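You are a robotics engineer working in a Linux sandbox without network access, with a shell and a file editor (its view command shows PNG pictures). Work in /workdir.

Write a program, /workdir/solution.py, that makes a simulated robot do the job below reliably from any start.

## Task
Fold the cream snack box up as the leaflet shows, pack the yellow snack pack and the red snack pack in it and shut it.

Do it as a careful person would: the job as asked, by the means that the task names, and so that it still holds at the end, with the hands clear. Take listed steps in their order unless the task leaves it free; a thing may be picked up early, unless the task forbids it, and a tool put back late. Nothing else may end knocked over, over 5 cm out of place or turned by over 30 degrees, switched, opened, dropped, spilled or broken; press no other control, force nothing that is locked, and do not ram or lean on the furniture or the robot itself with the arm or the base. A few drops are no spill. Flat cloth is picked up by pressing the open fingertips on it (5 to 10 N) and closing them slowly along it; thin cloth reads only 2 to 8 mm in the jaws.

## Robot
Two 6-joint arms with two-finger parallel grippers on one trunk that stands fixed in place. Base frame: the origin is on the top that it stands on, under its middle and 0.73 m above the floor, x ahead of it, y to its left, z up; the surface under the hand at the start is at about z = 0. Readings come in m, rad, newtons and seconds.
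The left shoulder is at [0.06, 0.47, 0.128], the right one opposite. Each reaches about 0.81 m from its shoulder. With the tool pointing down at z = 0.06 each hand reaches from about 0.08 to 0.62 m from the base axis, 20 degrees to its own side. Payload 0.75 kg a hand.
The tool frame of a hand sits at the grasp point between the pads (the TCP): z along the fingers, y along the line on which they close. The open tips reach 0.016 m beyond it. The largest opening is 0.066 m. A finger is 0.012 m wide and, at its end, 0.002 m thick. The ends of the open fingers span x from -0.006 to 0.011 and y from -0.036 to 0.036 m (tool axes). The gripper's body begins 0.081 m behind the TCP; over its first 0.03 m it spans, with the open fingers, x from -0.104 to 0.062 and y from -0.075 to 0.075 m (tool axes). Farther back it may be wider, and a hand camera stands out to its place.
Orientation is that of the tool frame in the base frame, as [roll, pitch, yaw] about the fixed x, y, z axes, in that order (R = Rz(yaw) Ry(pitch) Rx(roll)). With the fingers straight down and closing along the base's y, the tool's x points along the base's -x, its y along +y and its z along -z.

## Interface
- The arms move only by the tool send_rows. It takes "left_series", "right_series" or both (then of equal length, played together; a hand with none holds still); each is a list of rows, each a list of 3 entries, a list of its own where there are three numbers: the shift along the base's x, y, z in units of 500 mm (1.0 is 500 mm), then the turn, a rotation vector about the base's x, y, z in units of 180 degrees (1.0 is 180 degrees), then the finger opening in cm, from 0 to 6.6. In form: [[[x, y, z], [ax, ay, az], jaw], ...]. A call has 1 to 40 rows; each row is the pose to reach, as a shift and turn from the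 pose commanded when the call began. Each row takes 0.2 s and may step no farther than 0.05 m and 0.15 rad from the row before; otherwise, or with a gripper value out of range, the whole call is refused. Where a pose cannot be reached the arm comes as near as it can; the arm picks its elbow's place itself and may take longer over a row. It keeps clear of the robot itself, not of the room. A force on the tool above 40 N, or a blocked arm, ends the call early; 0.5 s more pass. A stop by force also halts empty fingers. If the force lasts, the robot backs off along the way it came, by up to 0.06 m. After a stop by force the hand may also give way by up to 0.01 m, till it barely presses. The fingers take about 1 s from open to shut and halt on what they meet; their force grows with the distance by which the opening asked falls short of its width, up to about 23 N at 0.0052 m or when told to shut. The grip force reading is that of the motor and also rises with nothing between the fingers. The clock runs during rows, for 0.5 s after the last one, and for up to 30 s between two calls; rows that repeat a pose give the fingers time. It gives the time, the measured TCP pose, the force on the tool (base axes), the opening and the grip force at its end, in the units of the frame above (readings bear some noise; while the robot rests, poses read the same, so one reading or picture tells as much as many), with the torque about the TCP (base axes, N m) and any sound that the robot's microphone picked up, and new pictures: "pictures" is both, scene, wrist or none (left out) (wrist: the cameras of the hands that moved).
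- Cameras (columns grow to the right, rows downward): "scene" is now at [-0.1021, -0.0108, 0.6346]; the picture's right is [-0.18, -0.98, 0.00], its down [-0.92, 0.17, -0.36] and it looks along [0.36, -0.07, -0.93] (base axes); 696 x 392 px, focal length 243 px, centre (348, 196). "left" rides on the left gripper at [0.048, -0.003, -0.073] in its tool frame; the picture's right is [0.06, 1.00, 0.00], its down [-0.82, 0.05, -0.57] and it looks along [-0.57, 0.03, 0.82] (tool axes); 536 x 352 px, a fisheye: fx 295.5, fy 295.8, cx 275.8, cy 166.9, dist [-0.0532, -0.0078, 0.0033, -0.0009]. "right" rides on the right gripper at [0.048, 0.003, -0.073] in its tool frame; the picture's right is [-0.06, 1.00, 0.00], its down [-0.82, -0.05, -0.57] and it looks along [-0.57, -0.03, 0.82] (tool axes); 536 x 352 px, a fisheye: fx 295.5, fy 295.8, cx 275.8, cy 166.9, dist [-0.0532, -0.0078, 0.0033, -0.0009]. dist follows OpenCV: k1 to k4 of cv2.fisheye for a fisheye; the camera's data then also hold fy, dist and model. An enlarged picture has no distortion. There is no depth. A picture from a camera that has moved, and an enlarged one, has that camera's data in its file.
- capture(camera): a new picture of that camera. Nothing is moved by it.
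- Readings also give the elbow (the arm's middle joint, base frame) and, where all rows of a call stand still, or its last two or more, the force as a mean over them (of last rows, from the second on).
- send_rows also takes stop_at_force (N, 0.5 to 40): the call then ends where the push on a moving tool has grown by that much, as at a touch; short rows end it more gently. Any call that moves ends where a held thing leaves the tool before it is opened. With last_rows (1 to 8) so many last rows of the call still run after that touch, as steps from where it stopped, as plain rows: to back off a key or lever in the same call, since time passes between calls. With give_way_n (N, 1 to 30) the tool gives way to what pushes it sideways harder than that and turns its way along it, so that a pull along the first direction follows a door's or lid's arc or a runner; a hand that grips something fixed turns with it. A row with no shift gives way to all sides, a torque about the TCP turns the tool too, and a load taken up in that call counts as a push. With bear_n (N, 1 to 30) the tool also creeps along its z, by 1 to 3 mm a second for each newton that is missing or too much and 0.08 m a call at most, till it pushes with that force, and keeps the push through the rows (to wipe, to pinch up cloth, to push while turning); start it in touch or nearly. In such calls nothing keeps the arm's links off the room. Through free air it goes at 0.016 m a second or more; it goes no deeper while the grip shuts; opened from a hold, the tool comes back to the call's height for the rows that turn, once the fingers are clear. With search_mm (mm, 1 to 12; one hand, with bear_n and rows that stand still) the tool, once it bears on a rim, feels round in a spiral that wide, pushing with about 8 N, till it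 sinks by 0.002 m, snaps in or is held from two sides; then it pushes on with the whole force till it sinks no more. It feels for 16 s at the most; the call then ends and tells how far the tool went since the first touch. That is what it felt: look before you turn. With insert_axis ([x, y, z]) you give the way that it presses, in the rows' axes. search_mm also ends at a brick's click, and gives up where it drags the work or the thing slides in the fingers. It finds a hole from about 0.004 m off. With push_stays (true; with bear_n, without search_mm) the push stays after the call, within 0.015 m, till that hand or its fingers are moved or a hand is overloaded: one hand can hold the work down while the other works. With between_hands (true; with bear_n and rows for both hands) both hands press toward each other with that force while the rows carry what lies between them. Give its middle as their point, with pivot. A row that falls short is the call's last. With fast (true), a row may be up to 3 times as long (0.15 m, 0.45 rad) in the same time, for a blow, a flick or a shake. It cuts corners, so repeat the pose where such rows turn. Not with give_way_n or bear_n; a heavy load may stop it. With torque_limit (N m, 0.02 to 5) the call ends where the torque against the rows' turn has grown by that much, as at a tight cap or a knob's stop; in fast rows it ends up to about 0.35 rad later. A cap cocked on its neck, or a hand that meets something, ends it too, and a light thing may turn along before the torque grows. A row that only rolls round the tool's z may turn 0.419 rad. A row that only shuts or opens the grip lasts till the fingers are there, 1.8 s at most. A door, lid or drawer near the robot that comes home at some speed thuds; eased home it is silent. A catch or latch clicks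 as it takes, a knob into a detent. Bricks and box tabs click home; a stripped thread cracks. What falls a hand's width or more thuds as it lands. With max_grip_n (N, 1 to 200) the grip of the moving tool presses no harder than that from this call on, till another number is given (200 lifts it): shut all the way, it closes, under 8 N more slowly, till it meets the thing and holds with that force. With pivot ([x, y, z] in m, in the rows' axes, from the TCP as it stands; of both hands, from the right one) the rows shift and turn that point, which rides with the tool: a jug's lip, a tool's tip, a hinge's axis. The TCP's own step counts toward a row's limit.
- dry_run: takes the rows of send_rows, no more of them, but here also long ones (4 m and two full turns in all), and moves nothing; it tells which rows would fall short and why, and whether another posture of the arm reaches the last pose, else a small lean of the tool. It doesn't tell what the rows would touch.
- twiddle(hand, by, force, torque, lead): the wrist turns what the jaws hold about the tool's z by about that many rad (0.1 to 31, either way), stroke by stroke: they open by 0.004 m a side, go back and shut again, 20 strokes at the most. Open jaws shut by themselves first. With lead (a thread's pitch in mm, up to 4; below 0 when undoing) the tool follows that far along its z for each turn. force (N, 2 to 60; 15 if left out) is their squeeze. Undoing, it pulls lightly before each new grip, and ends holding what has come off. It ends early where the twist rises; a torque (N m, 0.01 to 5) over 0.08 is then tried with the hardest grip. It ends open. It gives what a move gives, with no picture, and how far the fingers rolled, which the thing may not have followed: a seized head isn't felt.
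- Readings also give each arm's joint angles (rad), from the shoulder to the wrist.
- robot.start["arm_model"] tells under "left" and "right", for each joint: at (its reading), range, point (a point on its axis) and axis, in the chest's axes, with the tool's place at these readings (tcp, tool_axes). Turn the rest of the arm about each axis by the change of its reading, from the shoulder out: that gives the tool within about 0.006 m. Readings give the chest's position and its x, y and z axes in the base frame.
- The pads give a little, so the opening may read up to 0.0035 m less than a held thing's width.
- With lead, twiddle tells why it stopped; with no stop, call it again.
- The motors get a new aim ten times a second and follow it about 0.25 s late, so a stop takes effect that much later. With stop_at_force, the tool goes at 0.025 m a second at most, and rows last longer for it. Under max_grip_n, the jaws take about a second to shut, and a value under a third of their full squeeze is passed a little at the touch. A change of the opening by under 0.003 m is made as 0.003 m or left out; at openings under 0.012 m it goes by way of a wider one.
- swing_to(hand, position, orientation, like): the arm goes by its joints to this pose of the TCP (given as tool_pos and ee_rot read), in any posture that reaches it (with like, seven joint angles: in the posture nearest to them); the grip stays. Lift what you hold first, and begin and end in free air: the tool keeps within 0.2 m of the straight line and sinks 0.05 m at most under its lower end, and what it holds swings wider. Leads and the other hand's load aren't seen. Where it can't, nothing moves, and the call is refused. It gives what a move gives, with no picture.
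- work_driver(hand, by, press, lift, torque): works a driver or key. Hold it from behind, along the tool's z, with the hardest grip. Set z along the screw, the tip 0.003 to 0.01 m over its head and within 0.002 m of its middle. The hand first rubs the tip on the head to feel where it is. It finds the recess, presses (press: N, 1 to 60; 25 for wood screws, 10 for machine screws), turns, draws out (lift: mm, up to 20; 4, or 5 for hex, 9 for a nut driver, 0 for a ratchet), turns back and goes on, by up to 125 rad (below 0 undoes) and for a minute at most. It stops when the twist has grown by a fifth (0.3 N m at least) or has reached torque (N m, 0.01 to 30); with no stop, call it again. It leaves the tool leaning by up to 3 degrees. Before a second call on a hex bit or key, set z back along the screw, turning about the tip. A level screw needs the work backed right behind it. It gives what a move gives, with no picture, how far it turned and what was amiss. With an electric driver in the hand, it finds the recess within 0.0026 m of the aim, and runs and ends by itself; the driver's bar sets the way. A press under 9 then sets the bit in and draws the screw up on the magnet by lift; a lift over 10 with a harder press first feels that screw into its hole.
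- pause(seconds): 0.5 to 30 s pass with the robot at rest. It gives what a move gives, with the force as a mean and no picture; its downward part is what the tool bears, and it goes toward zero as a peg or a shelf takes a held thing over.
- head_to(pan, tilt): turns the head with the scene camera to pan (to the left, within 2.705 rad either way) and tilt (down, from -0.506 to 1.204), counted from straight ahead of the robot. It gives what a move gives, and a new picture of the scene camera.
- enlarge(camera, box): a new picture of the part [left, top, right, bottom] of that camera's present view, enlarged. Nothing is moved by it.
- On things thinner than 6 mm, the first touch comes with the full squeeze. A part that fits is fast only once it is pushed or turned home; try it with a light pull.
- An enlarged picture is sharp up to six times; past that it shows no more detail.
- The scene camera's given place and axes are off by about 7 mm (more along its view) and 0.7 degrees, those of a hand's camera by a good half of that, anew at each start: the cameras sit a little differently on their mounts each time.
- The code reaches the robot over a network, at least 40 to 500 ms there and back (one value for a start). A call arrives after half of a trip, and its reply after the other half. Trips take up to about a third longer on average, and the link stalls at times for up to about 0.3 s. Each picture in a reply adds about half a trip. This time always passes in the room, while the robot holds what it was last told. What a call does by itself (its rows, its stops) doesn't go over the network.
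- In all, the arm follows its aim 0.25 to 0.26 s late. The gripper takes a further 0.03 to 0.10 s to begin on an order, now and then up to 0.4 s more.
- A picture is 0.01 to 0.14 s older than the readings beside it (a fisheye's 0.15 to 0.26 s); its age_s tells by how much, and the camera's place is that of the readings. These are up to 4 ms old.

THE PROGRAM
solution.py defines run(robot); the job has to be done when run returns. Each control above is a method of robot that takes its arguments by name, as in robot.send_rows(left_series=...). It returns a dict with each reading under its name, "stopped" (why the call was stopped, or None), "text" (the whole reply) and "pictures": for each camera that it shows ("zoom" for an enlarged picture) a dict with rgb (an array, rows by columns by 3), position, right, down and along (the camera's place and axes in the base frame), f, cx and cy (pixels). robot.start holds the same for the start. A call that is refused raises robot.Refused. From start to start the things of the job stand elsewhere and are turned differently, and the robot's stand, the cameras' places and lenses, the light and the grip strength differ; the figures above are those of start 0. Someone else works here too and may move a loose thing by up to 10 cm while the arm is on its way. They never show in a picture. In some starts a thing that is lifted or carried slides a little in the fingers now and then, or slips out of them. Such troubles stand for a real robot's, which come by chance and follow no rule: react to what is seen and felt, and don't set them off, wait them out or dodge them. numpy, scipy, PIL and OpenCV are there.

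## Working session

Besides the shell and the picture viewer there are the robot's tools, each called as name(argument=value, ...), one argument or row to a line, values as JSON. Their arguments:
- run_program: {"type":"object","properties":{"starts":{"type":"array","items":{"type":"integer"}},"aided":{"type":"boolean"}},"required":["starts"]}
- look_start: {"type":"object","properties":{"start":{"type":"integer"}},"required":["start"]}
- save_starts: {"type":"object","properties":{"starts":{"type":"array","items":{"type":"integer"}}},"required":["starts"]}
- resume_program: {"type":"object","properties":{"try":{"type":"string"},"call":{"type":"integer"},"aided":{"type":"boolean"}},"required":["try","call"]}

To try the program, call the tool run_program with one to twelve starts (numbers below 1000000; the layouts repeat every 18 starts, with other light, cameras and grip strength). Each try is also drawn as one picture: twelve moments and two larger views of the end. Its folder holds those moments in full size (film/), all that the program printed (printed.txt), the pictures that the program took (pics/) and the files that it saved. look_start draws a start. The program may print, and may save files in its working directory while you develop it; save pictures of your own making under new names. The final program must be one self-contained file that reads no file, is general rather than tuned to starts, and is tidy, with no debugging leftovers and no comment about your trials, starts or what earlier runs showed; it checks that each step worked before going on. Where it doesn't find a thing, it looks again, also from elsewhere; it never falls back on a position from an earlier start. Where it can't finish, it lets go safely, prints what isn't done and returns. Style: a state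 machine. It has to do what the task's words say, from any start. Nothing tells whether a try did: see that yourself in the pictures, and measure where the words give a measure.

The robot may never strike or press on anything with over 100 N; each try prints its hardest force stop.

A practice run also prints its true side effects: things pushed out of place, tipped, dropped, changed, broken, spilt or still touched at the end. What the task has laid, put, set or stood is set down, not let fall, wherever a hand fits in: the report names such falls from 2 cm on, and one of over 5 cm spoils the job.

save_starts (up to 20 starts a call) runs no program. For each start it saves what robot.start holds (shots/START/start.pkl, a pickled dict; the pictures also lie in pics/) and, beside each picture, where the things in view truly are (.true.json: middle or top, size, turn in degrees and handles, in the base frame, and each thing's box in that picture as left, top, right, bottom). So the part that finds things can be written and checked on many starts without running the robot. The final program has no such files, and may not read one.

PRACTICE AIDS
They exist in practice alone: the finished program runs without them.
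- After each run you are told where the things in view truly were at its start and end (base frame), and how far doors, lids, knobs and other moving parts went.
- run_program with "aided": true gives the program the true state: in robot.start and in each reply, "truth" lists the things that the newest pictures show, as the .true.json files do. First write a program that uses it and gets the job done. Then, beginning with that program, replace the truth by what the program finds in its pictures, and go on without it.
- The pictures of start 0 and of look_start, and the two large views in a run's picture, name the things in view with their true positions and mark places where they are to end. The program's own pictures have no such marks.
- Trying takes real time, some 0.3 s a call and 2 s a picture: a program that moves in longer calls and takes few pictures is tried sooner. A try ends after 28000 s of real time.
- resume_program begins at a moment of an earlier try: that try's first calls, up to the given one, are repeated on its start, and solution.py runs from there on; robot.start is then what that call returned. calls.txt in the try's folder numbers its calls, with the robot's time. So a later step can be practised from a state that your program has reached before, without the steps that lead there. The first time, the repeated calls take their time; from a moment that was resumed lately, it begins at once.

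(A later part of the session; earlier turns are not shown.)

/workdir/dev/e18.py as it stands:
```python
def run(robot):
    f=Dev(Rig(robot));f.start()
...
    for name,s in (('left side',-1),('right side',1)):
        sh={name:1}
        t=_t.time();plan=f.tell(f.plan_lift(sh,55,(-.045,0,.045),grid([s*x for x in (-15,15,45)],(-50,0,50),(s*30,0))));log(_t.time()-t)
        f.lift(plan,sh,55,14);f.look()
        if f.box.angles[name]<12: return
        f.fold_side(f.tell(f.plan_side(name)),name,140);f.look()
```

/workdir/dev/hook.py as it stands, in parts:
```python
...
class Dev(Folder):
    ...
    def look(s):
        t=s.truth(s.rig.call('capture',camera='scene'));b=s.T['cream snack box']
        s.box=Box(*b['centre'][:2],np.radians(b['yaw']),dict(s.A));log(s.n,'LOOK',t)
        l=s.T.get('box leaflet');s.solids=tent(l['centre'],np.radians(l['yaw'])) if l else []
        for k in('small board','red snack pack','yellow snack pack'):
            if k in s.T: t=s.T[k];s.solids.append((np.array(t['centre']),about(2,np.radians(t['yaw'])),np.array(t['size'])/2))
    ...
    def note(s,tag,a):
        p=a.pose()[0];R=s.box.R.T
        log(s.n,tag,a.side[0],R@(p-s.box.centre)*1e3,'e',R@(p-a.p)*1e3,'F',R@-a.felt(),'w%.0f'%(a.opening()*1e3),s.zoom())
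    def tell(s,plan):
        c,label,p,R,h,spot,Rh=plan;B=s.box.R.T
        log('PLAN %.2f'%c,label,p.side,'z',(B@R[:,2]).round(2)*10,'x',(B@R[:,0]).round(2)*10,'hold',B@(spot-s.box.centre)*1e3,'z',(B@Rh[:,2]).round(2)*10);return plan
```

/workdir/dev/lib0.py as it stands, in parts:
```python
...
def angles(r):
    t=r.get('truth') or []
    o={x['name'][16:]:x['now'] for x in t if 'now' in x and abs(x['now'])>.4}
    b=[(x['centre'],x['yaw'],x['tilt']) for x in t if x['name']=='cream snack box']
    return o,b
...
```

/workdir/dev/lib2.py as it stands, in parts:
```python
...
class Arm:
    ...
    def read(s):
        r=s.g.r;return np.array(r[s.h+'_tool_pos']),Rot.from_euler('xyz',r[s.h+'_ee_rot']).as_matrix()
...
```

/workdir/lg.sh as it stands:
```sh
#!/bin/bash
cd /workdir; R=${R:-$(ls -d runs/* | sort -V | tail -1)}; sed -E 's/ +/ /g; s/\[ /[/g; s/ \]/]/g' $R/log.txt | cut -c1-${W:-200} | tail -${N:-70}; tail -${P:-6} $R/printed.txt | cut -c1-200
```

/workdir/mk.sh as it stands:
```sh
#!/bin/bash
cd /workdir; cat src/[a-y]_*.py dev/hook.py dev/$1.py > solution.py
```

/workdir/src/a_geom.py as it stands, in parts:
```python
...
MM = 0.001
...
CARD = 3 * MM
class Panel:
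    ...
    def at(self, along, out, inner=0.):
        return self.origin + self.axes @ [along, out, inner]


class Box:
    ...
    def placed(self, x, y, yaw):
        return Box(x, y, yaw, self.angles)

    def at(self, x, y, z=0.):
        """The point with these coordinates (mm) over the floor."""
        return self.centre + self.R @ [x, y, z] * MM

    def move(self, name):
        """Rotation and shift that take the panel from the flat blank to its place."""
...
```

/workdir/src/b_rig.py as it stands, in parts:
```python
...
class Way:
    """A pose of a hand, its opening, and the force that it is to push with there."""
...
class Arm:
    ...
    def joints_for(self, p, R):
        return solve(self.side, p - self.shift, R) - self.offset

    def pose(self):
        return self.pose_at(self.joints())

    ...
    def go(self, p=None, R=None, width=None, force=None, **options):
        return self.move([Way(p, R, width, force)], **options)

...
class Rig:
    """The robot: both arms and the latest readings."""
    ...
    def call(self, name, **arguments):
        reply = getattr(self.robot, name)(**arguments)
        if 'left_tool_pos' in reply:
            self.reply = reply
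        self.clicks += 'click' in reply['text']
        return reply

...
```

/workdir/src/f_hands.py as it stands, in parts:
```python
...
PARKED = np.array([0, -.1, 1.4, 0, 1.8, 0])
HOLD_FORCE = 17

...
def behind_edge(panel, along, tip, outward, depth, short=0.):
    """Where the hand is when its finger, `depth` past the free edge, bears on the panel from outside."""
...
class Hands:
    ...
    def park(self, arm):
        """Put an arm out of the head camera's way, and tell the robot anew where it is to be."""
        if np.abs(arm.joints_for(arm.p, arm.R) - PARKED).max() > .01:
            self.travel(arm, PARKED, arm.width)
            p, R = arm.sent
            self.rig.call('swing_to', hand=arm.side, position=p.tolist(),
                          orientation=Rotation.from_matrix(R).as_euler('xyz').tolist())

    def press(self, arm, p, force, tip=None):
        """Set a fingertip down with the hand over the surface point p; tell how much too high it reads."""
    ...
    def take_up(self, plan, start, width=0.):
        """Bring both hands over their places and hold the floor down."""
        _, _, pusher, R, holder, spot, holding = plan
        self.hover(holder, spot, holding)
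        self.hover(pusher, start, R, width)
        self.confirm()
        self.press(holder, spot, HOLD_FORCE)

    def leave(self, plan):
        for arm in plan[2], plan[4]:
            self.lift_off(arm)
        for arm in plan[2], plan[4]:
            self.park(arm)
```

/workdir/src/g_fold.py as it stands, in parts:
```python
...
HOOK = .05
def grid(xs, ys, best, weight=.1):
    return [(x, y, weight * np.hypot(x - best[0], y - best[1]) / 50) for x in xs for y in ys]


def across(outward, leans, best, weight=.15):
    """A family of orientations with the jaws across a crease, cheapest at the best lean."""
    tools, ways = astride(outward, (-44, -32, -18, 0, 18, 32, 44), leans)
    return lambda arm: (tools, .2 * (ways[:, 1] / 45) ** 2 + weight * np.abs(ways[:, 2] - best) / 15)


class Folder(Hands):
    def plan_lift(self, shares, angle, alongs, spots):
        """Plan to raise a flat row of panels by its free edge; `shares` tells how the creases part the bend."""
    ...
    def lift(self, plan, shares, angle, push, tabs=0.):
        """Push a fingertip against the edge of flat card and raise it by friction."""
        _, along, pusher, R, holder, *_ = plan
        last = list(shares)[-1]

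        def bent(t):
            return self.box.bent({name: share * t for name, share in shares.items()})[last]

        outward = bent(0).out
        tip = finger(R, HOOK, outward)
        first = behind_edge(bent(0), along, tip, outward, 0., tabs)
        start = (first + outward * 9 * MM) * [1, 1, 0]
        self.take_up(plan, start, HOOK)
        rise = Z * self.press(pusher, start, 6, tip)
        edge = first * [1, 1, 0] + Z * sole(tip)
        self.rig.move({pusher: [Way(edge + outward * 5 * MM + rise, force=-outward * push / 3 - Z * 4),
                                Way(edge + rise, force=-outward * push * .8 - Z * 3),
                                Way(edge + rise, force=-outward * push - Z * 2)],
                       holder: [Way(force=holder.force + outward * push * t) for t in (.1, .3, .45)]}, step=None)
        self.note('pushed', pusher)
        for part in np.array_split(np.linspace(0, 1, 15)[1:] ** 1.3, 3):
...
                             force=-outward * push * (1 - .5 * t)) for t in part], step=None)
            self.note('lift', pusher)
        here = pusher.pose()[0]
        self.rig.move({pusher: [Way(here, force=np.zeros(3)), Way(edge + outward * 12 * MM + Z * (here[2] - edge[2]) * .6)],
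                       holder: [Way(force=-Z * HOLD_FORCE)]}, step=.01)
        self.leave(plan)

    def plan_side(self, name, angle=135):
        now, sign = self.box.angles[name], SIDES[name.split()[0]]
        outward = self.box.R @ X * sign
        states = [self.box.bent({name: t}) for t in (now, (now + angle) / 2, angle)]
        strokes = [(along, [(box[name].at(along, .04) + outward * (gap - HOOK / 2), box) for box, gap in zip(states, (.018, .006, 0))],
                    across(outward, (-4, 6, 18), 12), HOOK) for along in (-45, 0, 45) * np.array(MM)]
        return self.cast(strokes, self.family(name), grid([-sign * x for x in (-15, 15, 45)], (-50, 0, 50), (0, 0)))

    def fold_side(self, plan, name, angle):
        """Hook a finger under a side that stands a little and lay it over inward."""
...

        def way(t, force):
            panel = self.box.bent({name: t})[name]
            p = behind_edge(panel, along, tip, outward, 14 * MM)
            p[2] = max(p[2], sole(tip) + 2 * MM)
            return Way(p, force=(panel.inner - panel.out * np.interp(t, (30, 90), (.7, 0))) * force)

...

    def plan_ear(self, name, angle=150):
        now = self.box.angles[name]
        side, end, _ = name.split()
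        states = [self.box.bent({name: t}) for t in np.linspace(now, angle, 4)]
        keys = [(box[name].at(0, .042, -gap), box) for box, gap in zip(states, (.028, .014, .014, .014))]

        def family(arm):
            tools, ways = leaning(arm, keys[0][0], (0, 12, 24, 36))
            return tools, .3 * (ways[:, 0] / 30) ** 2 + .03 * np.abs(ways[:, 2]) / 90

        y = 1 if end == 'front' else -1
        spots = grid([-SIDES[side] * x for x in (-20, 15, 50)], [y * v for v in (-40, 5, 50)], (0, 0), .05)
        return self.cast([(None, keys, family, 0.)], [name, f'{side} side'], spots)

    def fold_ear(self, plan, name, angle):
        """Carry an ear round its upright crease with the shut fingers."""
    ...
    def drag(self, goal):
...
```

run_program(
  starts=[6],
  aided=true,
)

```text
start 6: the program ran to its end; ended at 84 s after 44 calls; force stops 0; side effects: none; picture: runs/033_start6/film.png
truly, at the start (base frame, m): cream snack box middle [0.135, -0.14, 0.002], turned -180.0 degrees; yellow snack pack middle [0.164, 0.227, 0.02], turned -94.0 degrees; cream snack box inside top [0.135, -0.142, 0.003], turned -180.0 degrees; red snack pack middle [0.16, 0.133, 0.02], turned -90.0 degrees; box leaflet middle [0.461, -0.215, 0.133], turned -86.0 degrees; cream snack box left side middle [0.255, -0.139, 0.002], turned to 0.0 degrees (shut 90.0, open 0.0); cream snack box left back ear middle [0.255, -0.251, 0.002], turned to 0.0 degrees (shut 90.0, open 0.0); cream snack box left front ear middle [0.254, -0.027, 0.002], turned to -0.0 degrees (shut 90.0, open 0.0); small board middle [0.162, 0.18, 0.005], turned -92.0 degrees; cream snack box back wall middle [0.135, -0.252, 0.002], turned to -0.0 degrees (shut 90.0, open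 0.0); cream snack box front wall middle [0.135, -0.028, 0.002], turned to -0.0 degrees (shut 90.0, open 0.0); cream snack box inner wall middle [0.134, 0.03, 0.002], turned to -0.0 degrees (shut 90.0, open 0.0); cream snack box left lid wing middle [0.245, -0.362, 0.002], turned to 0.0 degrees (shut 90.0, open 0.0); cream snack box wall top middle [0.135, 0.001, 0.002], turned to -0.0 degrees (shut 90.0, open 0.0); cream snack box lid middle [0.136, -0.359, 0.002], turned to 0.0 degrees (shut 90.0, open 0.0); cream snack box right side middle [0.015, -0.14, 0.002], turned to 0.0 degrees (shut 90.0, open 0.0)
truly, at the end (base frame, m): cream snack box middle [0.179, -0.157, 0.002], turned 180.0 degrees; yellow snack pack middle [0.164, 0.227, 0.02], turned -94.0 degrees; cream snack box inside top [0.179, -0.159, 0.003], turned 180.0 degrees; red snack pack middle [0.16, 0.133, 0.02], turned -90.0 degrees; cream snack box left lid wing middle [0.287, -0.38, 0.002], turned to 0.2 degrees (shut 90.0, open 0.0); box leaflet middle [0.461, -0.215, 0.133], turned -86.0 degrees; cream snack box lid flap middle [0.177, -0.479, 0.002], turned to 0.3 degrees (shut 90.0, open 0.0); cream snack box left back ear middle [0.298, -0.269, 0.002], turned to 0.0 degrees (shut 90.0, open 0.0); cream snack box lid middle [0.177, -0.376, 0.002], turned to 0.0 degrees (shut 90.0, open 0.0); cream snack box back wall middle [0.178, -0.269, 0.002], turned to -0.0 degrees (shut 90.0, open 0.0)
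truly, parts that move: cream snack box left side turns from 90 (shut) to 0 (open) degrees: 0 at the start, 0 to 10.5 on the way, 0 at the end; cream snack box left back ear turns from 90 (shut) to 0 (open) degrees: 0 at the start, 0 to 0 on the way, 0 at the end; cream snack box left front ear turns from 90 (shut) to 0 (open) degrees: -0 at the start, -0 to -0 on the way, 0 at the end; cream snack box back wall turns from 90 (shut) to 0 (open) degrees: -0 at the start, -0.1 to -0 on the way, -0 at the end; cream snack box front wall turns from 90 (shut) to 0 (open) degrees: -0 at the start, -0 to 0.1 on the way, 0.1 at the end; cream snack box inner wall turns from 90 (shut) to 0 (open) degrees: -0 at the start, -0 to 0.1 on the way, 0.1 at the end; cream snack box left lid wing turns from 90 (shut) to 0 (open) degrees: 0 at the start, 0 to 0.2 on the way, 0.2 at the end; cream snack box wall top turns from 90 (shut) to 0 (open) degrees: -0 at the start, -0.1 to -0 on the way, -0.1 at the end
```

```bash
cd /workdir; ./lg.sh
```

```text
2 LOOK @135,-140,2 -180/0
7 LOOK @135,-140,2 -180/0
19 LOOK @179,-157,2 180/0
PLAN 2.66 0.045 right z [1.3 -3.1 -9.4] x [-0.4 -9.5 3.1] hold [-15. -0. 3.] z [-3.3 3.7 -8.7]
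3.047666072845459
26 pushed r [-118.1 40.3 4.4] e [3.1 1. 0.3] F [11.6 0.6 -1.7] w52 @179,-157,2 180/0
29 lift r [-116.7 41.5 13.6] e [3.3 2.2 -3.2] F [8.1 -1. 4.5] w52 LS10 @179,-157,2 180/0
31 lift r [-100.5 37.2 31.5] e [12.1 -2.1 -2.5] F [2.4 1.4 1.] w50 @179,-157,2 180/0
33 lift r [-90.9 38.5 44.3] e [9.9 -0.8 -2.2] F [1.9 1.9 0.9] w50 @179,-157,2 180/0
44 LOOK @179,-157,2 180/0
```

```bash
cd /workdir; python3 - <<'E'
s=open('src/g_fold.py').read()
a=s.index("        for part in np.array_split(np.linspace(0, 1, 15)");b=s.index("        here = pusher.pose()[0]")
s=s[:a]+'''        for part in (.05, .12, .2, .3, .4), (.5, .6, .7), (.8, .9, 1):
            pusher.move([Way(behind_edge(bent(t * angle), along, tip, outward, 0., tabs) + edge - first + rise,
                             force=(-outward * np.interp(t, (.3, .9), (1, .4)) + Z * np.interp(t, (0, .2, .6), (0, .15, 0))) * push)
                         for t in part], step=None)
            self.note('lift', pusher)
'''+s[b:]
s=s.replace("for t in (.1, .3, .45)]","for t in (.1, .35, .55)]")
open('src/g_fold.py','w').write(s)
E
sed -i 's/HOLD_FORCE = 17/HOLD_FORCE = 20/' src/f_hands.py; sed -i 's/sh,55,14)/sh,55,21)/' dev/e18.py; ./mk.sh e18
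```

```text
(no output)
```

run_program(
  starts=[6],
  aided=true,
)

```text
start 6: the program ran to its end; ended at 85 s after 44 calls; force stops 0; side effects: none; picture: runs/034_start6/film.png
truly, at the start (base frame, m): cream snack box middle [0.135, -0.14, 0.002], turned -180.0 degrees; yellow snack pack middle [0.164, 0.227, 0.02], turned -94.0 degrees; cream snack box inside top [0.135, -0.142, 0.003], turned -180.0 degrees; red snack pack middle [0.16, 0.133, 0.02], turned -90.0 degrees; box leaflet middle [0.461, -0.215, 0.133], turned -86.0 degrees; cream snack box left side middle [0.255, -0.139, 0.002], turned to 0.0 degrees (shut 90.0, open 0.0); cream snack box left back ear middle [0.255, -0.251, 0.002], turned to 0.0 degrees (shut 90.0, open 0.0); cream snack box left front ear middle [0.254, -0.027, 0.002], turned to -0.0 degrees (shut 90.0, open 0.0); small board middle [0.162, 0.18, 0.005], turned -92.0 degrees; cream snack box back wall middle [0.135, -0.252, 0.002], turned to -0.0 degrees (shut 90.0, open 0.0); cream snack box front wall middle [0.135, -0.028, 0.002], turned to -0.0 degrees (shut 90.0, open 0.0); cream snack box inner wall middle [0.134, 0.03, 0.002], turned to -0.0 degrees (shut 90.0, open 0.0); cream snack box left lid wing middle [0.245, -0.362, 0.002], turned to 0.0 degrees (shut 90.0, open 0.0); cream snack box wall top middle [0.135, 0.001, 0.002], turned to -0.0 degrees (shut 90.0, open 0.0); cream snack box lid middle [0.136, -0.359, 0.002], turned to 0.0 degrees (shut 90.0, open 0.0); cream snack box right side middle [0.015, -0.14, 0.002], turned to 0.0 degrees (shut 90.0, open 0.0)
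truly, at the end (base frame, m): cream snack box middle [0.178, -0.157, 0.002], turned 180.0 degrees; yellow snack pack middle [0.164, 0.227, 0.02], turned -94.0 degrees; cream snack box inside top [0.178, -0.159, 0.003], turned 180.0 degrees; red snack pack middle [0.16, 0.133, 0.02], turned -90.0 degrees; cream snack box left lid wing middle [0.286, -0.38, 0.002], turned to 0.2 degrees (shut 90.0, open 0.0); box leaflet middle [0.461, -0.215, 0.133], turned -86.0 degrees; cream snack box lid flap middle [0.177, -0.479, 0.002], turned to 0.3 degrees (shut 90.0, open 0.0); cream snack box left back ear middle [0.297, -0.269, 0.003], turned to 0.1 degrees (shut 90.0, open 0.0); cream snack box lid middle [0.177, -0.376, 0.002], turned to 0.0 degrees (shut 90.0, open 0.0); cream snack box back wall middle [0.178, -0.269, 0.002], turned to -0.0 degrees (shut 90.0, open 0.0)
truly, parts that move: cream snack box left side turns from 90 (shut) to 0 (open) degrees: 0 at the start, 0 to 18.6 on the way, 3.5 at the end; cream snack box left back ear turns from 90 (shut) to 0 (open) degrees: 0 at the start, 0 to 0.1 on the way, 0.1 at the end; cream snack box left front ear turns from 90 (shut) to 0 (open) degrees: -0 at the start, -0 to -0 on the way, 0 at the end; cream snack box back wall turns from 90 (shut) to 0 (open) degrees: -0 at the start, -0.1 to -0 on the way, -0 at the end; cream snack box front wall turns from 90 (shut) to 0 (open) degrees: -0 at the start, -0 to 0.2 on the way, 0.2 at the end; cream snack box inner wall turns from 90 (shut) to 0 (open) degrees: -0 at the start, -0 to 0.1 on the way, 0.1 at the end; cream snack box left lid wing turns from 90 (shut) to 0 (open) degrees: 0 at the start, 0 to 0.2 on the way, 0.2 at the end; cream snack box wall top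 turns from 90 (shut) to 0 (open) degrees: -0 at the start, -0.1 to -0 on the way, -0.1 at the end
```

```bash
cd /workdir; ./lg.sh
```

```text
2 LOOK @135,-140,2 -180/0
7 LOOK @135,-140,2 -180/0
19 LOOK @178,-157,2 -180/0
PLAN 2.41 0.045 right z [1.3 -3.1 -9.4] x [-0.4 -9.5 3.1] hold [-15. 0. 3.] z [-3.3 3.7 -8.7]
3.348505973815918
26 pushed r [-117.1 40.4 4.7] e [4.1 1.2 0.3] F [17.5 1.7 -2.] w54 @178,-157,2 -180/0
29 lift r [-114. 41.6 20.8] e [4.1 2.3 -2.8] F [11.7 -1.7 3.4] w53 LS19 @177,-158,2 180/0
31 lift r [-92.1 35.9 32.1] e [19. -3.3 -4.4] F [2. 1.2 2.1] w50 LS4 @178,-158,2 180/0
33 lift r [-89.2 38. 44.1] e [11.6 -1.3 -2.7] F [1.6 0.9 0.] w50 LS4 @178,-158,2 180/0
44 LOOK @178,-157,2 180/0
```

```bash
cd /workdir
python3 - <<'E'
s=open('src/g_fold.py').read()
a=s.index("        for part in (.05, .12");b=s.index("        here = pusher.pose()[0]")
s=s[:a]+'''        pusher.move([Way(behind_edge(bent(t * angle), along, tip, outward, 0., tabs) + edge - first + rise,
                         force=-outward * np.interp(t, (.6, 1), (1, .8)) * push) for t in np.linspace(0, 1, 11)[1:]], step=None)
        self.note('lift', pusher)
'''+s[b:]
s=s.replace("for t in (.1, .35, .55)]","for t in (.1, .3, .5)]")
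open('src/g_fold.py','w').write(s)
E
sed -i 's/sh,55,21)/sh,48,26)/' dev/e18.py; ./mk.sh e18
```

```text
(no output)
```

run_program(
  starts=[6],
  aided=true,
)

```text
start 6: the program ran to its end; ended at 81 s after 39 calls; force stops 0; side effects: none; picture: runs/035_start6/film.png
truly, at the start (base frame, m): cream snack box middle [0.135, -0.14, 0.002], turned -180.0 degrees; yellow snack pack middle [0.164, 0.227, 0.02], turned -94.0 degrees; cream snack box inside top [0.135, -0.142, 0.003], turned -180.0 degrees; red snack pack middle [0.16, 0.133, 0.02], turned -90.0 degrees; box leaflet middle [0.461, -0.215, 0.133], turned -86.0 degrees; cream snack box left side middle [0.255, -0.139, 0.002], turned to 0.0 degrees (shut 90.0, open 0.0); cream snack box left back ear middle [0.255, -0.251, 0.002], turned to 0.0 degrees (shut 90.0, open 0.0); cream snack box left front ear middle [0.254, -0.027, 0.002], turned to -0.0 degrees (shut 90.0, open 0.0); small board middle [0.162, 0.18, 0.005], turned -92.0 degrees; cream snack box back wall middle [0.135, -0.252, 0.002], turned to -0.0 degrees (shut 90.0, open 0.0); cream snack box front wall middle [0.135, -0.028, 0.002], turned to -0.0 degrees (shut 90.0, open 0.0); cream snack box inner wall middle [0.134, 0.03, 0.002], turned to -0.0 degrees (shut 90.0, open 0.0); cream snack box left lid wing middle [0.245, -0.362, 0.002], turned to 0.0 degrees (shut 90.0, open 0.0); cream snack box wall top middle [0.135, 0.001, 0.002], turned to -0.0 degrees (shut 90.0, open 0.0); cream snack box lid middle [0.136, -0.359, 0.002], turned to 0.0 degrees (shut 90.0, open 0.0); cream snack box right side middle [0.015, -0.14, 0.002], turned to 0.0 degrees (shut 90.0, open 0.0)
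truly, at the end (base frame, m): cream snack box middle [0.173, -0.154, 0.002], turned 178.0 degrees; yellow snack pack middle [0.164, 0.227, 0.02], turned -94.0 degrees; cream snack box inside top [0.173, -0.156, 0.003], turned 178.0 degrees; red snack pack middle [0.16, 0.133, 0.02], turned -90.0 degrees; cream snack box left lid wing middle [0.275, -0.38, 0.002], turned to 0.1 degrees (shut 90.0, open 0.0); box leaflet middle [0.461, -0.215, 0.133], turned -86.0 degrees; cream snack box left back ear middle [0.288, -0.27, 0.006], turned to 0.3 degrees (shut 90.0, open 0.0); cream snack box lid flap middle [0.163, -0.476, 0.002], turned to 0.0 degrees (shut 90.0, open 0.0); cream snack box lid middle [0.166, -0.373, 0.002], turned to 0.0 degrees (shut 90.0, open 0.0); cream snack box back wall middle [0.169, -0.266, 0.002], turned to -0.0 degrees (shut 90.0, open 0.0); cream snack box left side middle [0.292, -0.158, 0.005], turned to 8.6 degrees (shut 90.0, open 0.0)
truly, parts that move: cream snack box left side turns from 90 (shut) to 0 (open) degrees: 0 at the start, 0 to 8.6 on the way, 8.6 at the end; cream snack box left back ear turns from 90 (shut) to 0 (open) degrees: 0 at the start, 0 to 0.3 on the way, 0.3 at the end; cream snack box left front ear turns from 90 (shut) to 0 (open) degrees: -0 at the start, -0 to -0 on the way, 0 at the end; cream snack box back wall turns from 90 (shut) to 0 (open) degrees: -0 at the start, -0 to 0.1 on the way, -0 at the end; cream snack box front wall turns from 90 (shut) to 0 (open) degrees: -0 at the start, -0 to 0.2 on the way, 0.2 at the end; cream snack box inner wall turns from 90 (shut) to 0 (open) degrees: -0 at the start, -0 to 0.1 on the way, 0.1 at the end; cream snack box left lid wing turns from 90 (shut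) to 0 (open) degrees: 0 at the start, 0 to 0.1 on the way, 0.1 at the end; cream snack box wall top turns from 90 (shut) to 0 (open) degrees: -0 at the start, -0.1 to -0 on the way, -0.1 at the end
```

```bash
cd /workdir; ./lg.sh
```

```text
2 LOOK @135,-140,2 -180/0
7 LOOK @135,-140,2 -180/0
18 LOOK @173,-155,2 179/0
PLAN 1.17 0.045 right z [1.3 -3.1 -9.4] x [-0.4 -9.5 3.1] hold [-15. -0. 3.] z [-3.4 3.7 -8.7]
2.9260611534118652
25 pushed r [-117.2 41.3 4.5] e [4. 2. 0.3] F [20.4 1.1 -3.3] w54 @173,-156,2 179/0
28 lift r [-75.8 36.1 36.4] e [29.7 -3.2 -6.2] F [1.8 1.5 0.9] w50 LS9 @174,-155,2 178/0
39 LOOK LS9 @173,-154,2 178/0
```

```bash
cd /workdir; python3 - <<'E'
s=open('src/g_fold.py').read()
s=s.replace("force=-outward * np.interp(t, (.6, 1), (1, .8)) * push) for t in np.linspace(0, 1, 11)[1:]]","force=-outward * push) for t in np.linspace(0, 1, 8)[1:]]")
a=s.index("        def way(t, force):\n            panel = self.box.bent({name: t})[name]\n            p = behind_edge");b=s.index("    def plan_ear")
s=s[:a]+'''        first = min(self.box[name].at(0, .051, -CARD / 2)[2], 16 * MM)

        def way(t, load=1.):
            panel = self.box.bent({name: t})[name]
            p = behind_edge(panel, along, tip, outward, np.interp(t, (45, 75), (first, 16 * MM)))
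            force = panel.inner * np.interp(t - now, (0, 20), (2, 8)) - panel.out * np.interp(t, (40, 90), (11, 0))
            return Way(p + rise, force=force * load)

        rise = np.zeros(3)
        start = way(now).p + outward * 10 * MM
        self.take_up(plan, start, HOOK)
        if first < 14 * MM:
            rise = Z * self.press(pusher, start * [1, 1, 0], 5, tip)
            pusher.go(way(now).p + outward * 4 * MM, force=-outward * 6 - Z * 2)
        else:
            pusher.go(start)
        for part in np.array_split(np.arange(now, angle + 1, 5), 4):
            pusher.move([way(t) for t in part], step=None)
            self.note('fold%d' % part[-1], pusher)
        self.rig.call('pause', seconds=10)
        self.note('held', pusher)
        pusher.move([way(t, np.interp(t, (80, angle), (0, .6))) for t in np.linspace(angle, 60, 10)], step=None)
        self.leave(plan)

'''+s[b:]
open('src/g_fold.py','w').write(s)
E
cat > dev/e18.py <<'E'
def run(robot):
    f=Dev(Rig(robot));f.start()
    f.drag(f.box.placed(.18,-.16,np.pi));f.look()
    for name,s in (('left side',-1),('right side',1)):
        sh={name:1}
        for i in range(2):
            if f.box.angles[name]<2.5:
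                plan=f.tell(f.plan_lift(sh,30,(-.045,0,.045),grid([s*x for x in (-15,15,45)],(-50,0,50),(0,0))))
                f.lift(plan,sh,30,26);f.look()
        if f.box.angles[name]<2.5: return
        f.fold_side(f.tell(f.plan_side(name)),name,140);f.look()
        if f.box.angles[name]<60: return
    for name in ('left back ear','right back ear','left front ear','right front ear'):
        f.fold_ear(f.tell(f.plan_ear(name)),name,150);f.look()
E
./mk.sh e18
```

```text
(no output)
```

run_program(
  starts=[6],
  aided=true,
)

```text
start 6: the program ran to its end; ended at 131 s after 64 calls; force stops 0; side effects: none; picture: runs/036_start6/film.png
truly, at the start (base frame, m): cream snack box middle [0.135, -0.14, 0.002], turned -180.0 degrees; yellow snack pack middle [0.164, 0.227, 0.02], turned -94.0 degrees; cream snack box inside top [0.135, -0.142, 0.003], turned -180.0 degrees; red snack pack middle [0.16, 0.133, 0.02], turned -90.0 degrees; box leaflet middle [0.461, -0.215, 0.133], turned -86.0 degrees; cream snack box left side middle [0.255, -0.139, 0.002], turned to 0.0 degrees (shut 90.0, open 0.0); cream snack box left back ear middle [0.255, -0.251, 0.002], turned to 0.0 degrees (shut 90.0, open 0.0); cream snack box left front ear middle [0.254, -0.027, 0.002], turned to -0.0 degrees (shut 90.0, open 0.0); small board middle [0.162, 0.18, 0.005], turned -92.0 degrees; cream snack box back wall middle [0.135, -0.252, 0.002], turned to -0.0 degrees (shut 90.0, open 0.0); cream snack box front wall middle [0.135, -0.028, 0.002], turned to -0.0 degrees (shut 90.0, open 0.0); cream snack box inner wall middle [0.134, 0.03, 0.002], turned to -0.0 degrees (shut 90.0, open 0.0); cream snack box left lid wing middle [0.245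, -0.362, 0.002], turned to 0.0 degrees (shut 90.0, open 0.0); cream snack box wall top middle [0.135, 0.001, 0.002], turned to -0.0 degrees (shut 90.0, open 0.0); cream snack box lid middle [0.136, -0.359, 0.002], turned to 0.0 degrees (shut 90.0, open 0.0); cream snack box right side middle [0.015, -0.14, 0.002], turned to 0.0 degrees (shut 90.0, open 0.0)
truly, at the end (base frame, m): cream snack box middle [0.17, -0.155, 0.002], turned 178.0 degrees; yellow snack pack middle [0.164, 0.227, 0.02], turned -94.0 degrees; cream snack box inside top [0.17, -0.156, 0.003], turned 178.0 degrees; red snack pack middle [0.16, 0.133, 0.02], turned -90.0 degrees; cream snack box left lid wing middle [0.27, -0.382, 0.002], turned to 0.1 degrees (shut 90.0, open 0.0); box leaflet middle [0.461, -0.215, 0.133], turned -86.0 degrees; cream snack box left back ear middle [0.285, -0.271, 0.005], turned to 0.2 degrees (shut 90.0, open 0.0); cream snack box lid flap middle [0.156, -0.476, 0.002], turned to 0.1 degrees (shut 90.0, open 0.0); cream snack box lid middle [0.161, -0.374, 0.002], turned to 0.0 degrees (shut 90.0, open 0.0); cream snack box back wall middle [0.166, -0.267, 0.002], turned to -0.0 degrees (shut 90.0, open 0.0); cream snack box left side middle [0.29, -0.16, 0.005], turned to 8.0 degrees (shut 90.0, open 0.0)
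truly, parts that move: cream snack box left side turns from 90 (shut) to 0 (open) degrees: 0 at the start, 0 to 26.3 on the way, 8 at the end; cream snack box left back ear turns from 90 (shut) to 0 (open) degrees: 0 at the start, 0 to 0.2 on the way, 0.2 at the end; cream snack box left front ear turns from 90 (shut) to 0 (open) degrees: -0 at the start, -0 to -0 on the way, 0 at the end; cream snack box back wall turns from 90 (shut) to 0 (open) degrees: -0 at the start, -0 to 0.1 on the way, -0 at the end; cream snack box front wall turns from 90 (shut) to 0 (open) degrees: -0 at the start, -0 to 0.2 on the way, 0.2 at the end; cream snack box inner wall turns from 90 (shut) to 0 (open) degrees: -0 at the start, -0 to 0.1 on the way, 0.1 at the end; cream snack box left lid wing turns from 90 (shut) to 0 (open) degrees: 0 at the start, 0 to 0.1 on the way, 0.1 at the end; cream snack box wall top turns from 90 (shut) to 0 (open) degrees: -0 at the start, -0.1 to -0 on the way, -0.1 at the end
```

```bash
cd /workdir; ./lg.sh
```

```text
2 LOOK @135,-140,2 -180/0
7 LOOK @135,-140,2 -180/0
18 LOOK @173,-154,2 179/0
PLAN 1.18 0.045 right z [1.3 -3.1 -9.4] x [-0.4 -9.5 3.1] hold [15. 0. 3.] z [-0.9 4.9 -8.7]
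25 pushed r [-116.5 41.3 4.8] e [4.7 2. 0.7] F [20.3 1.1 -2.6] w54 @173,-155,2 179/0
28 lift r [-109.7 44.5 27.] e [5.5 5.2 -2.9] F [15.5 -3.3 0.2] w53 LS26 @171,-155,2 178/0
39 LOOK LS8 @171,-155,2 178/0
PLAN 0.32 0.045 right z [-0.7 -3.1 -9.5] x [-0.2 9.5 -3.1] hold [15. 0. 3.] z [-0.9 4.9 -8.7]
46 fold37 r [-96.2 35.6 29.1] e [14.5 -3.7 -2.6] F [1.5 1.7 1.3] w50 LS8 @170,-155,2 178/0
48 fold72 r [-75.4 39.7 37.6] e [10.4 0.4 -3.9] F [2.8 1.3 -0.4] w50 LS8 @170,-155,2 178/0
50 fold107 r [-51.7 39.8 39.5] e [8.9 0.5 -2.8] F [1.4 1.8 1.] w50 LS8 @170,-155,2 178/0
52 fold137 r [-37.8 42.5 28.8] e [7. 3.2 -4.4] F [1.1 0.7 0.3] w50 LS8 @170,-155,2 178/0
54 held r [-37. 43.5 27.8] e [7.8 4.2 -5.4] F [0.6 -0.5 -0.8] w50 LS8 @170,-155,2 178/0
64 LOOK LS8 @170,-155,2 178/0
```

```bash
cd /workdir; python3 - <<'E'
s=open('src/g_fold.py').read()
s=s.replace("across(outward, (-4, 6, 18), 12)","across(outward, (8, 16) if now < 20 else (-4, 6, 18), 12)")
open('src/g_fold.py','w').write(s)
s=open('src/f_hands.py').read()
s=s.replace("if np.abs(arm.joints_for(arm.p, arm.R) - PARKED).max() > .01:","if np.abs(arm.joints_for(arm.p, arm.R) - PARKED).max() > 1e-4:")
open('src/f_hands.py','w').write(s)
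s=open('dev/e18.py').read()
s=s.replace("f.start()","f.start(True)").replace("    f.drag(f.box.placed(.18,-.16,np.pi));f.look()\n","")
open('dev/e19.py','w').write(s)
E
./mk.sh e19
```

```text
(no output)
```

resume_program(
  try="036_start6",
  call=39,
  aided=true,
)

```text
start 6: the program ran to its end; ended at 246 s after 80 calls; force stops 0; side effects: none; picture: runs/037_start6/film.png
truly, at the start (base frame, m): cream snack box middle [0.135, -0.14, 0.002], turned -180.0 degrees; yellow snack pack middle [0.164, 0.227, 0.02], turned -94.0 degrees; cream snack box inside top [0.135, -0.142, 0.003], turned -180.0 degrees; red snack pack middle [0.16, 0.133, 0.02], turned -90.0 degrees; box leaflet middle [0.461, -0.215, 0.133], turned -86.0 degrees; cream snack box left side middle [0.255, -0.139, 0.002], turned to 0.0 degrees (shut 90.0, open 0.0); cream snack box left back ear middle [0.255, -0.251, 0.002], turned to 0.0 degrees (shut 90.0, open 0.0); cream snack box left front ear middle [0.254, -0.027, 0.002], turned to -0.0 degrees (shut 90.0, open 0.0); small board middle [0.162, 0.18, 0.005], turned -92.0 degrees; cream snack box back wall middle [0.135, -0.252, 0.002], turned to -0.0 degrees (shut 90.0, open 0.0); cream snack box front wall middle [0.135, -0.028, 0.002], turned to -0.0 degrees (shut 90.0, open 0.0); cream snack box inner wall middle [0.134, 0.03, 0.002], turned to -0.0 degrees (shut 90.0, open 0.0); cream snack box left lid wing middle [0.245, -0.362, 0.002], turned to 0.0 degrees (shut 90.0, open 0.0); cream snack box wall top middle [0.135, 0.001, 0.002], turned to -0.0 degrees (shut 90.0, open 0.0); cream snack box lid middle [0.136, -0.359, 0.002], turned to 0.0 degrees (shut 90.0, open 0.0); cream snack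 box right side middle [0.015, -0.14, 0.002], turned to 0.0 degrees (shut 90.0, open 0.0)
truly, at the end (base frame, m): cream snack box middle [0.171, -0.153, 0.002], turned 178.0 degrees; yellow snack pack middle [0.164, 0.227, 0.02], turned -94.0 degrees; cream snack box inside top [0.171, -0.154, 0.003], turned 178.0 degrees; red snack pack middle [0.16, 0.133, 0.02], turned -90.0 degrees; cream snack box left lid wing middle [0.272, -0.379, 0.002], turned to 0.1 degrees (shut 90.0, open 0.0); box leaflet middle [0.461, -0.215, 0.133], turned -86.0 degrees; cream snack box left back ear middle [0.266, -0.268, 0.027], turned to -0.8 degrees (shut 90.0, open 0.0); cream snack box lid flap middle [0.159, -0.474, 0.002], turned to 0.1 degrees (shut 90.0, open 0.0); cream snack box lid middle [0.163, -0.372, 0.002], turned to 0.0 degrees (shut 90.0, open 0.0); cream snack box back wall middle [0.167, -0.265, 0.002], turned to -0.0 degrees (shut 90.0, open 0.0); cream snack box left side middle [0.269, -0.156, 0.027], turned to 79.3 degrees (shut 90.0, open 0.0)
truly, parts that move: cream snack box left side turns from 90 (shut) to 0 (open) degrees: 0 at the start, 0 to 134.6 on the way, 79.3 at the end; cream snack box left back ear turns from 90 (shut) to 0 (open) degrees: 0 at the start, -0.8 to 0.1 on the way, -0.8 at the end; cream snack box left front ear turns from 90 (shut) to 0 (open) degrees: -0 at the start, -0.8 to -0 on the way, -0.8 at the end; cream snack box back wall turns from 90 (shut) to 0 (open) degrees: -0 at the start, -0 to 0.2 on the way, -0 at the end; cream snack box front wall turns from 90 (shut) to 0 (open) degrees: -0 at the start, -0 to 0.2 on the way, 0.2 at the end; cream snack box inner wall turns from 90 (shut) to 0 (open) degrees: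 -0 at the start, -0 to 0.1 on the way, 0.1 at the end; cream snack box left lid wing turns from 90 (shut) to 0 (open) degrees: 0 at the start, 0 to 0.1 on the way, 0.1 at the end; cream snack box wall top turns from 90 (shut) to 0 (open) degrees: -0 at the start, -0.1 to -0 on the way, -0.1 at the end
```

```bash
cd /workdir; ./lg.sh
```

```text
1 LOOK LS8 @171,-155,2 178/0
6 LOOK LS8 @171,-155,2 178/0
PLAN 0.61 0.045 right z [1.3 -3.1 -9.4] x [-0.4 -9.5 3.1] hold [15. 0. 3.] z [-0.9 4.9 -8.7]
14 fold37 r [-106.5 41.6 27.1] e [3.4 2.3 -1.7] F [9.9 2.2 0.] w52 LS35 @169,-156,2 177/0
17 fold72 r [-83.2 41.2 40.1] e [0.1 1.9 1.3] F [6.2 0.5 -2.3] w51 LS69 @168,-156,2 177/0
19 fold107 r [-60. 40.2 40.2] e [1.1 0.9 1.] F [5.2 0.4 -3.8] w51 LS100 @168,-156,2 177/0
21 fold137 r [-42.7 39.8 30.6] e [2.7 0.5 0.5] F [3.1 1.5 -4.3] w50 LS134 @168,-156,2 177/0
23 held r [-42.1 39.8 29.9] e [3.3 0.5 -0.2] F [4.4 2.5 -4.2] w50 LS135 @168,-156,2 177/0
34 LOOK LS80 @168,-154,2 177/0
PLAN 0.10 -0.045 right z [-1.4 0. -9.9] x [-0. 10. 0.] hold [-15. -0. 3.] z [1.4 4.8 -8.7]
41 pushed r [117.4 38.7 3.] e [-3.6 -0.3 0.8] F [-16.7 1.7 -8.8] w53 LS80 @168,-154,2 177/0
43 lift r [108.6 41.3 28.3] e [-6.3 2.3 0.4] F [-13.5 -2.8 -1.6] w53 LS79 RS30 @171,-154,2 178/0
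54 LOOK LS79 @171,-153,2 178/0
PLAN 0.17 -0.045 right z [-3.1 0. -9.5] x [0. 10. 0.] hold [-15. -0. 3.] z [1.4 4.8 -8.7]
61 fold54 r [84.3 42.2 36.] e [-11.1 3.2 1.] F [-0.6 -0. 2.1] w50 LS79 RS9 @171,-153,2 178/0
63 fold84 r [68. 40.3 46.] e [-7.7 1.3 2.3] F [-0.2 0.5 1.8] w50 LS79 RS9 @171,-153,2 178/0
65 fold114 r [51.2 40.1 42.8] e [-6.5 1.1 1.4] F [-0.8 -0.1 -0.9] w50 LS79 RS9 @171,-153,2 178/0
67 fold139 r [41. 42.6 30.5] e [-4.3 3.6 -2.3] F [0.7 -0.5 -0.6] w50 LS79 RS9 @171,-153,2 178/0
69 held r [40.5 43.5 28.9] e [-4.8 4.5 -3.9] F [-0. 0.4 -0.4] w50 LS79 RS9 @171,-153,2 178/0
80 LOOK LS79 @171,-153,2 178/0
```

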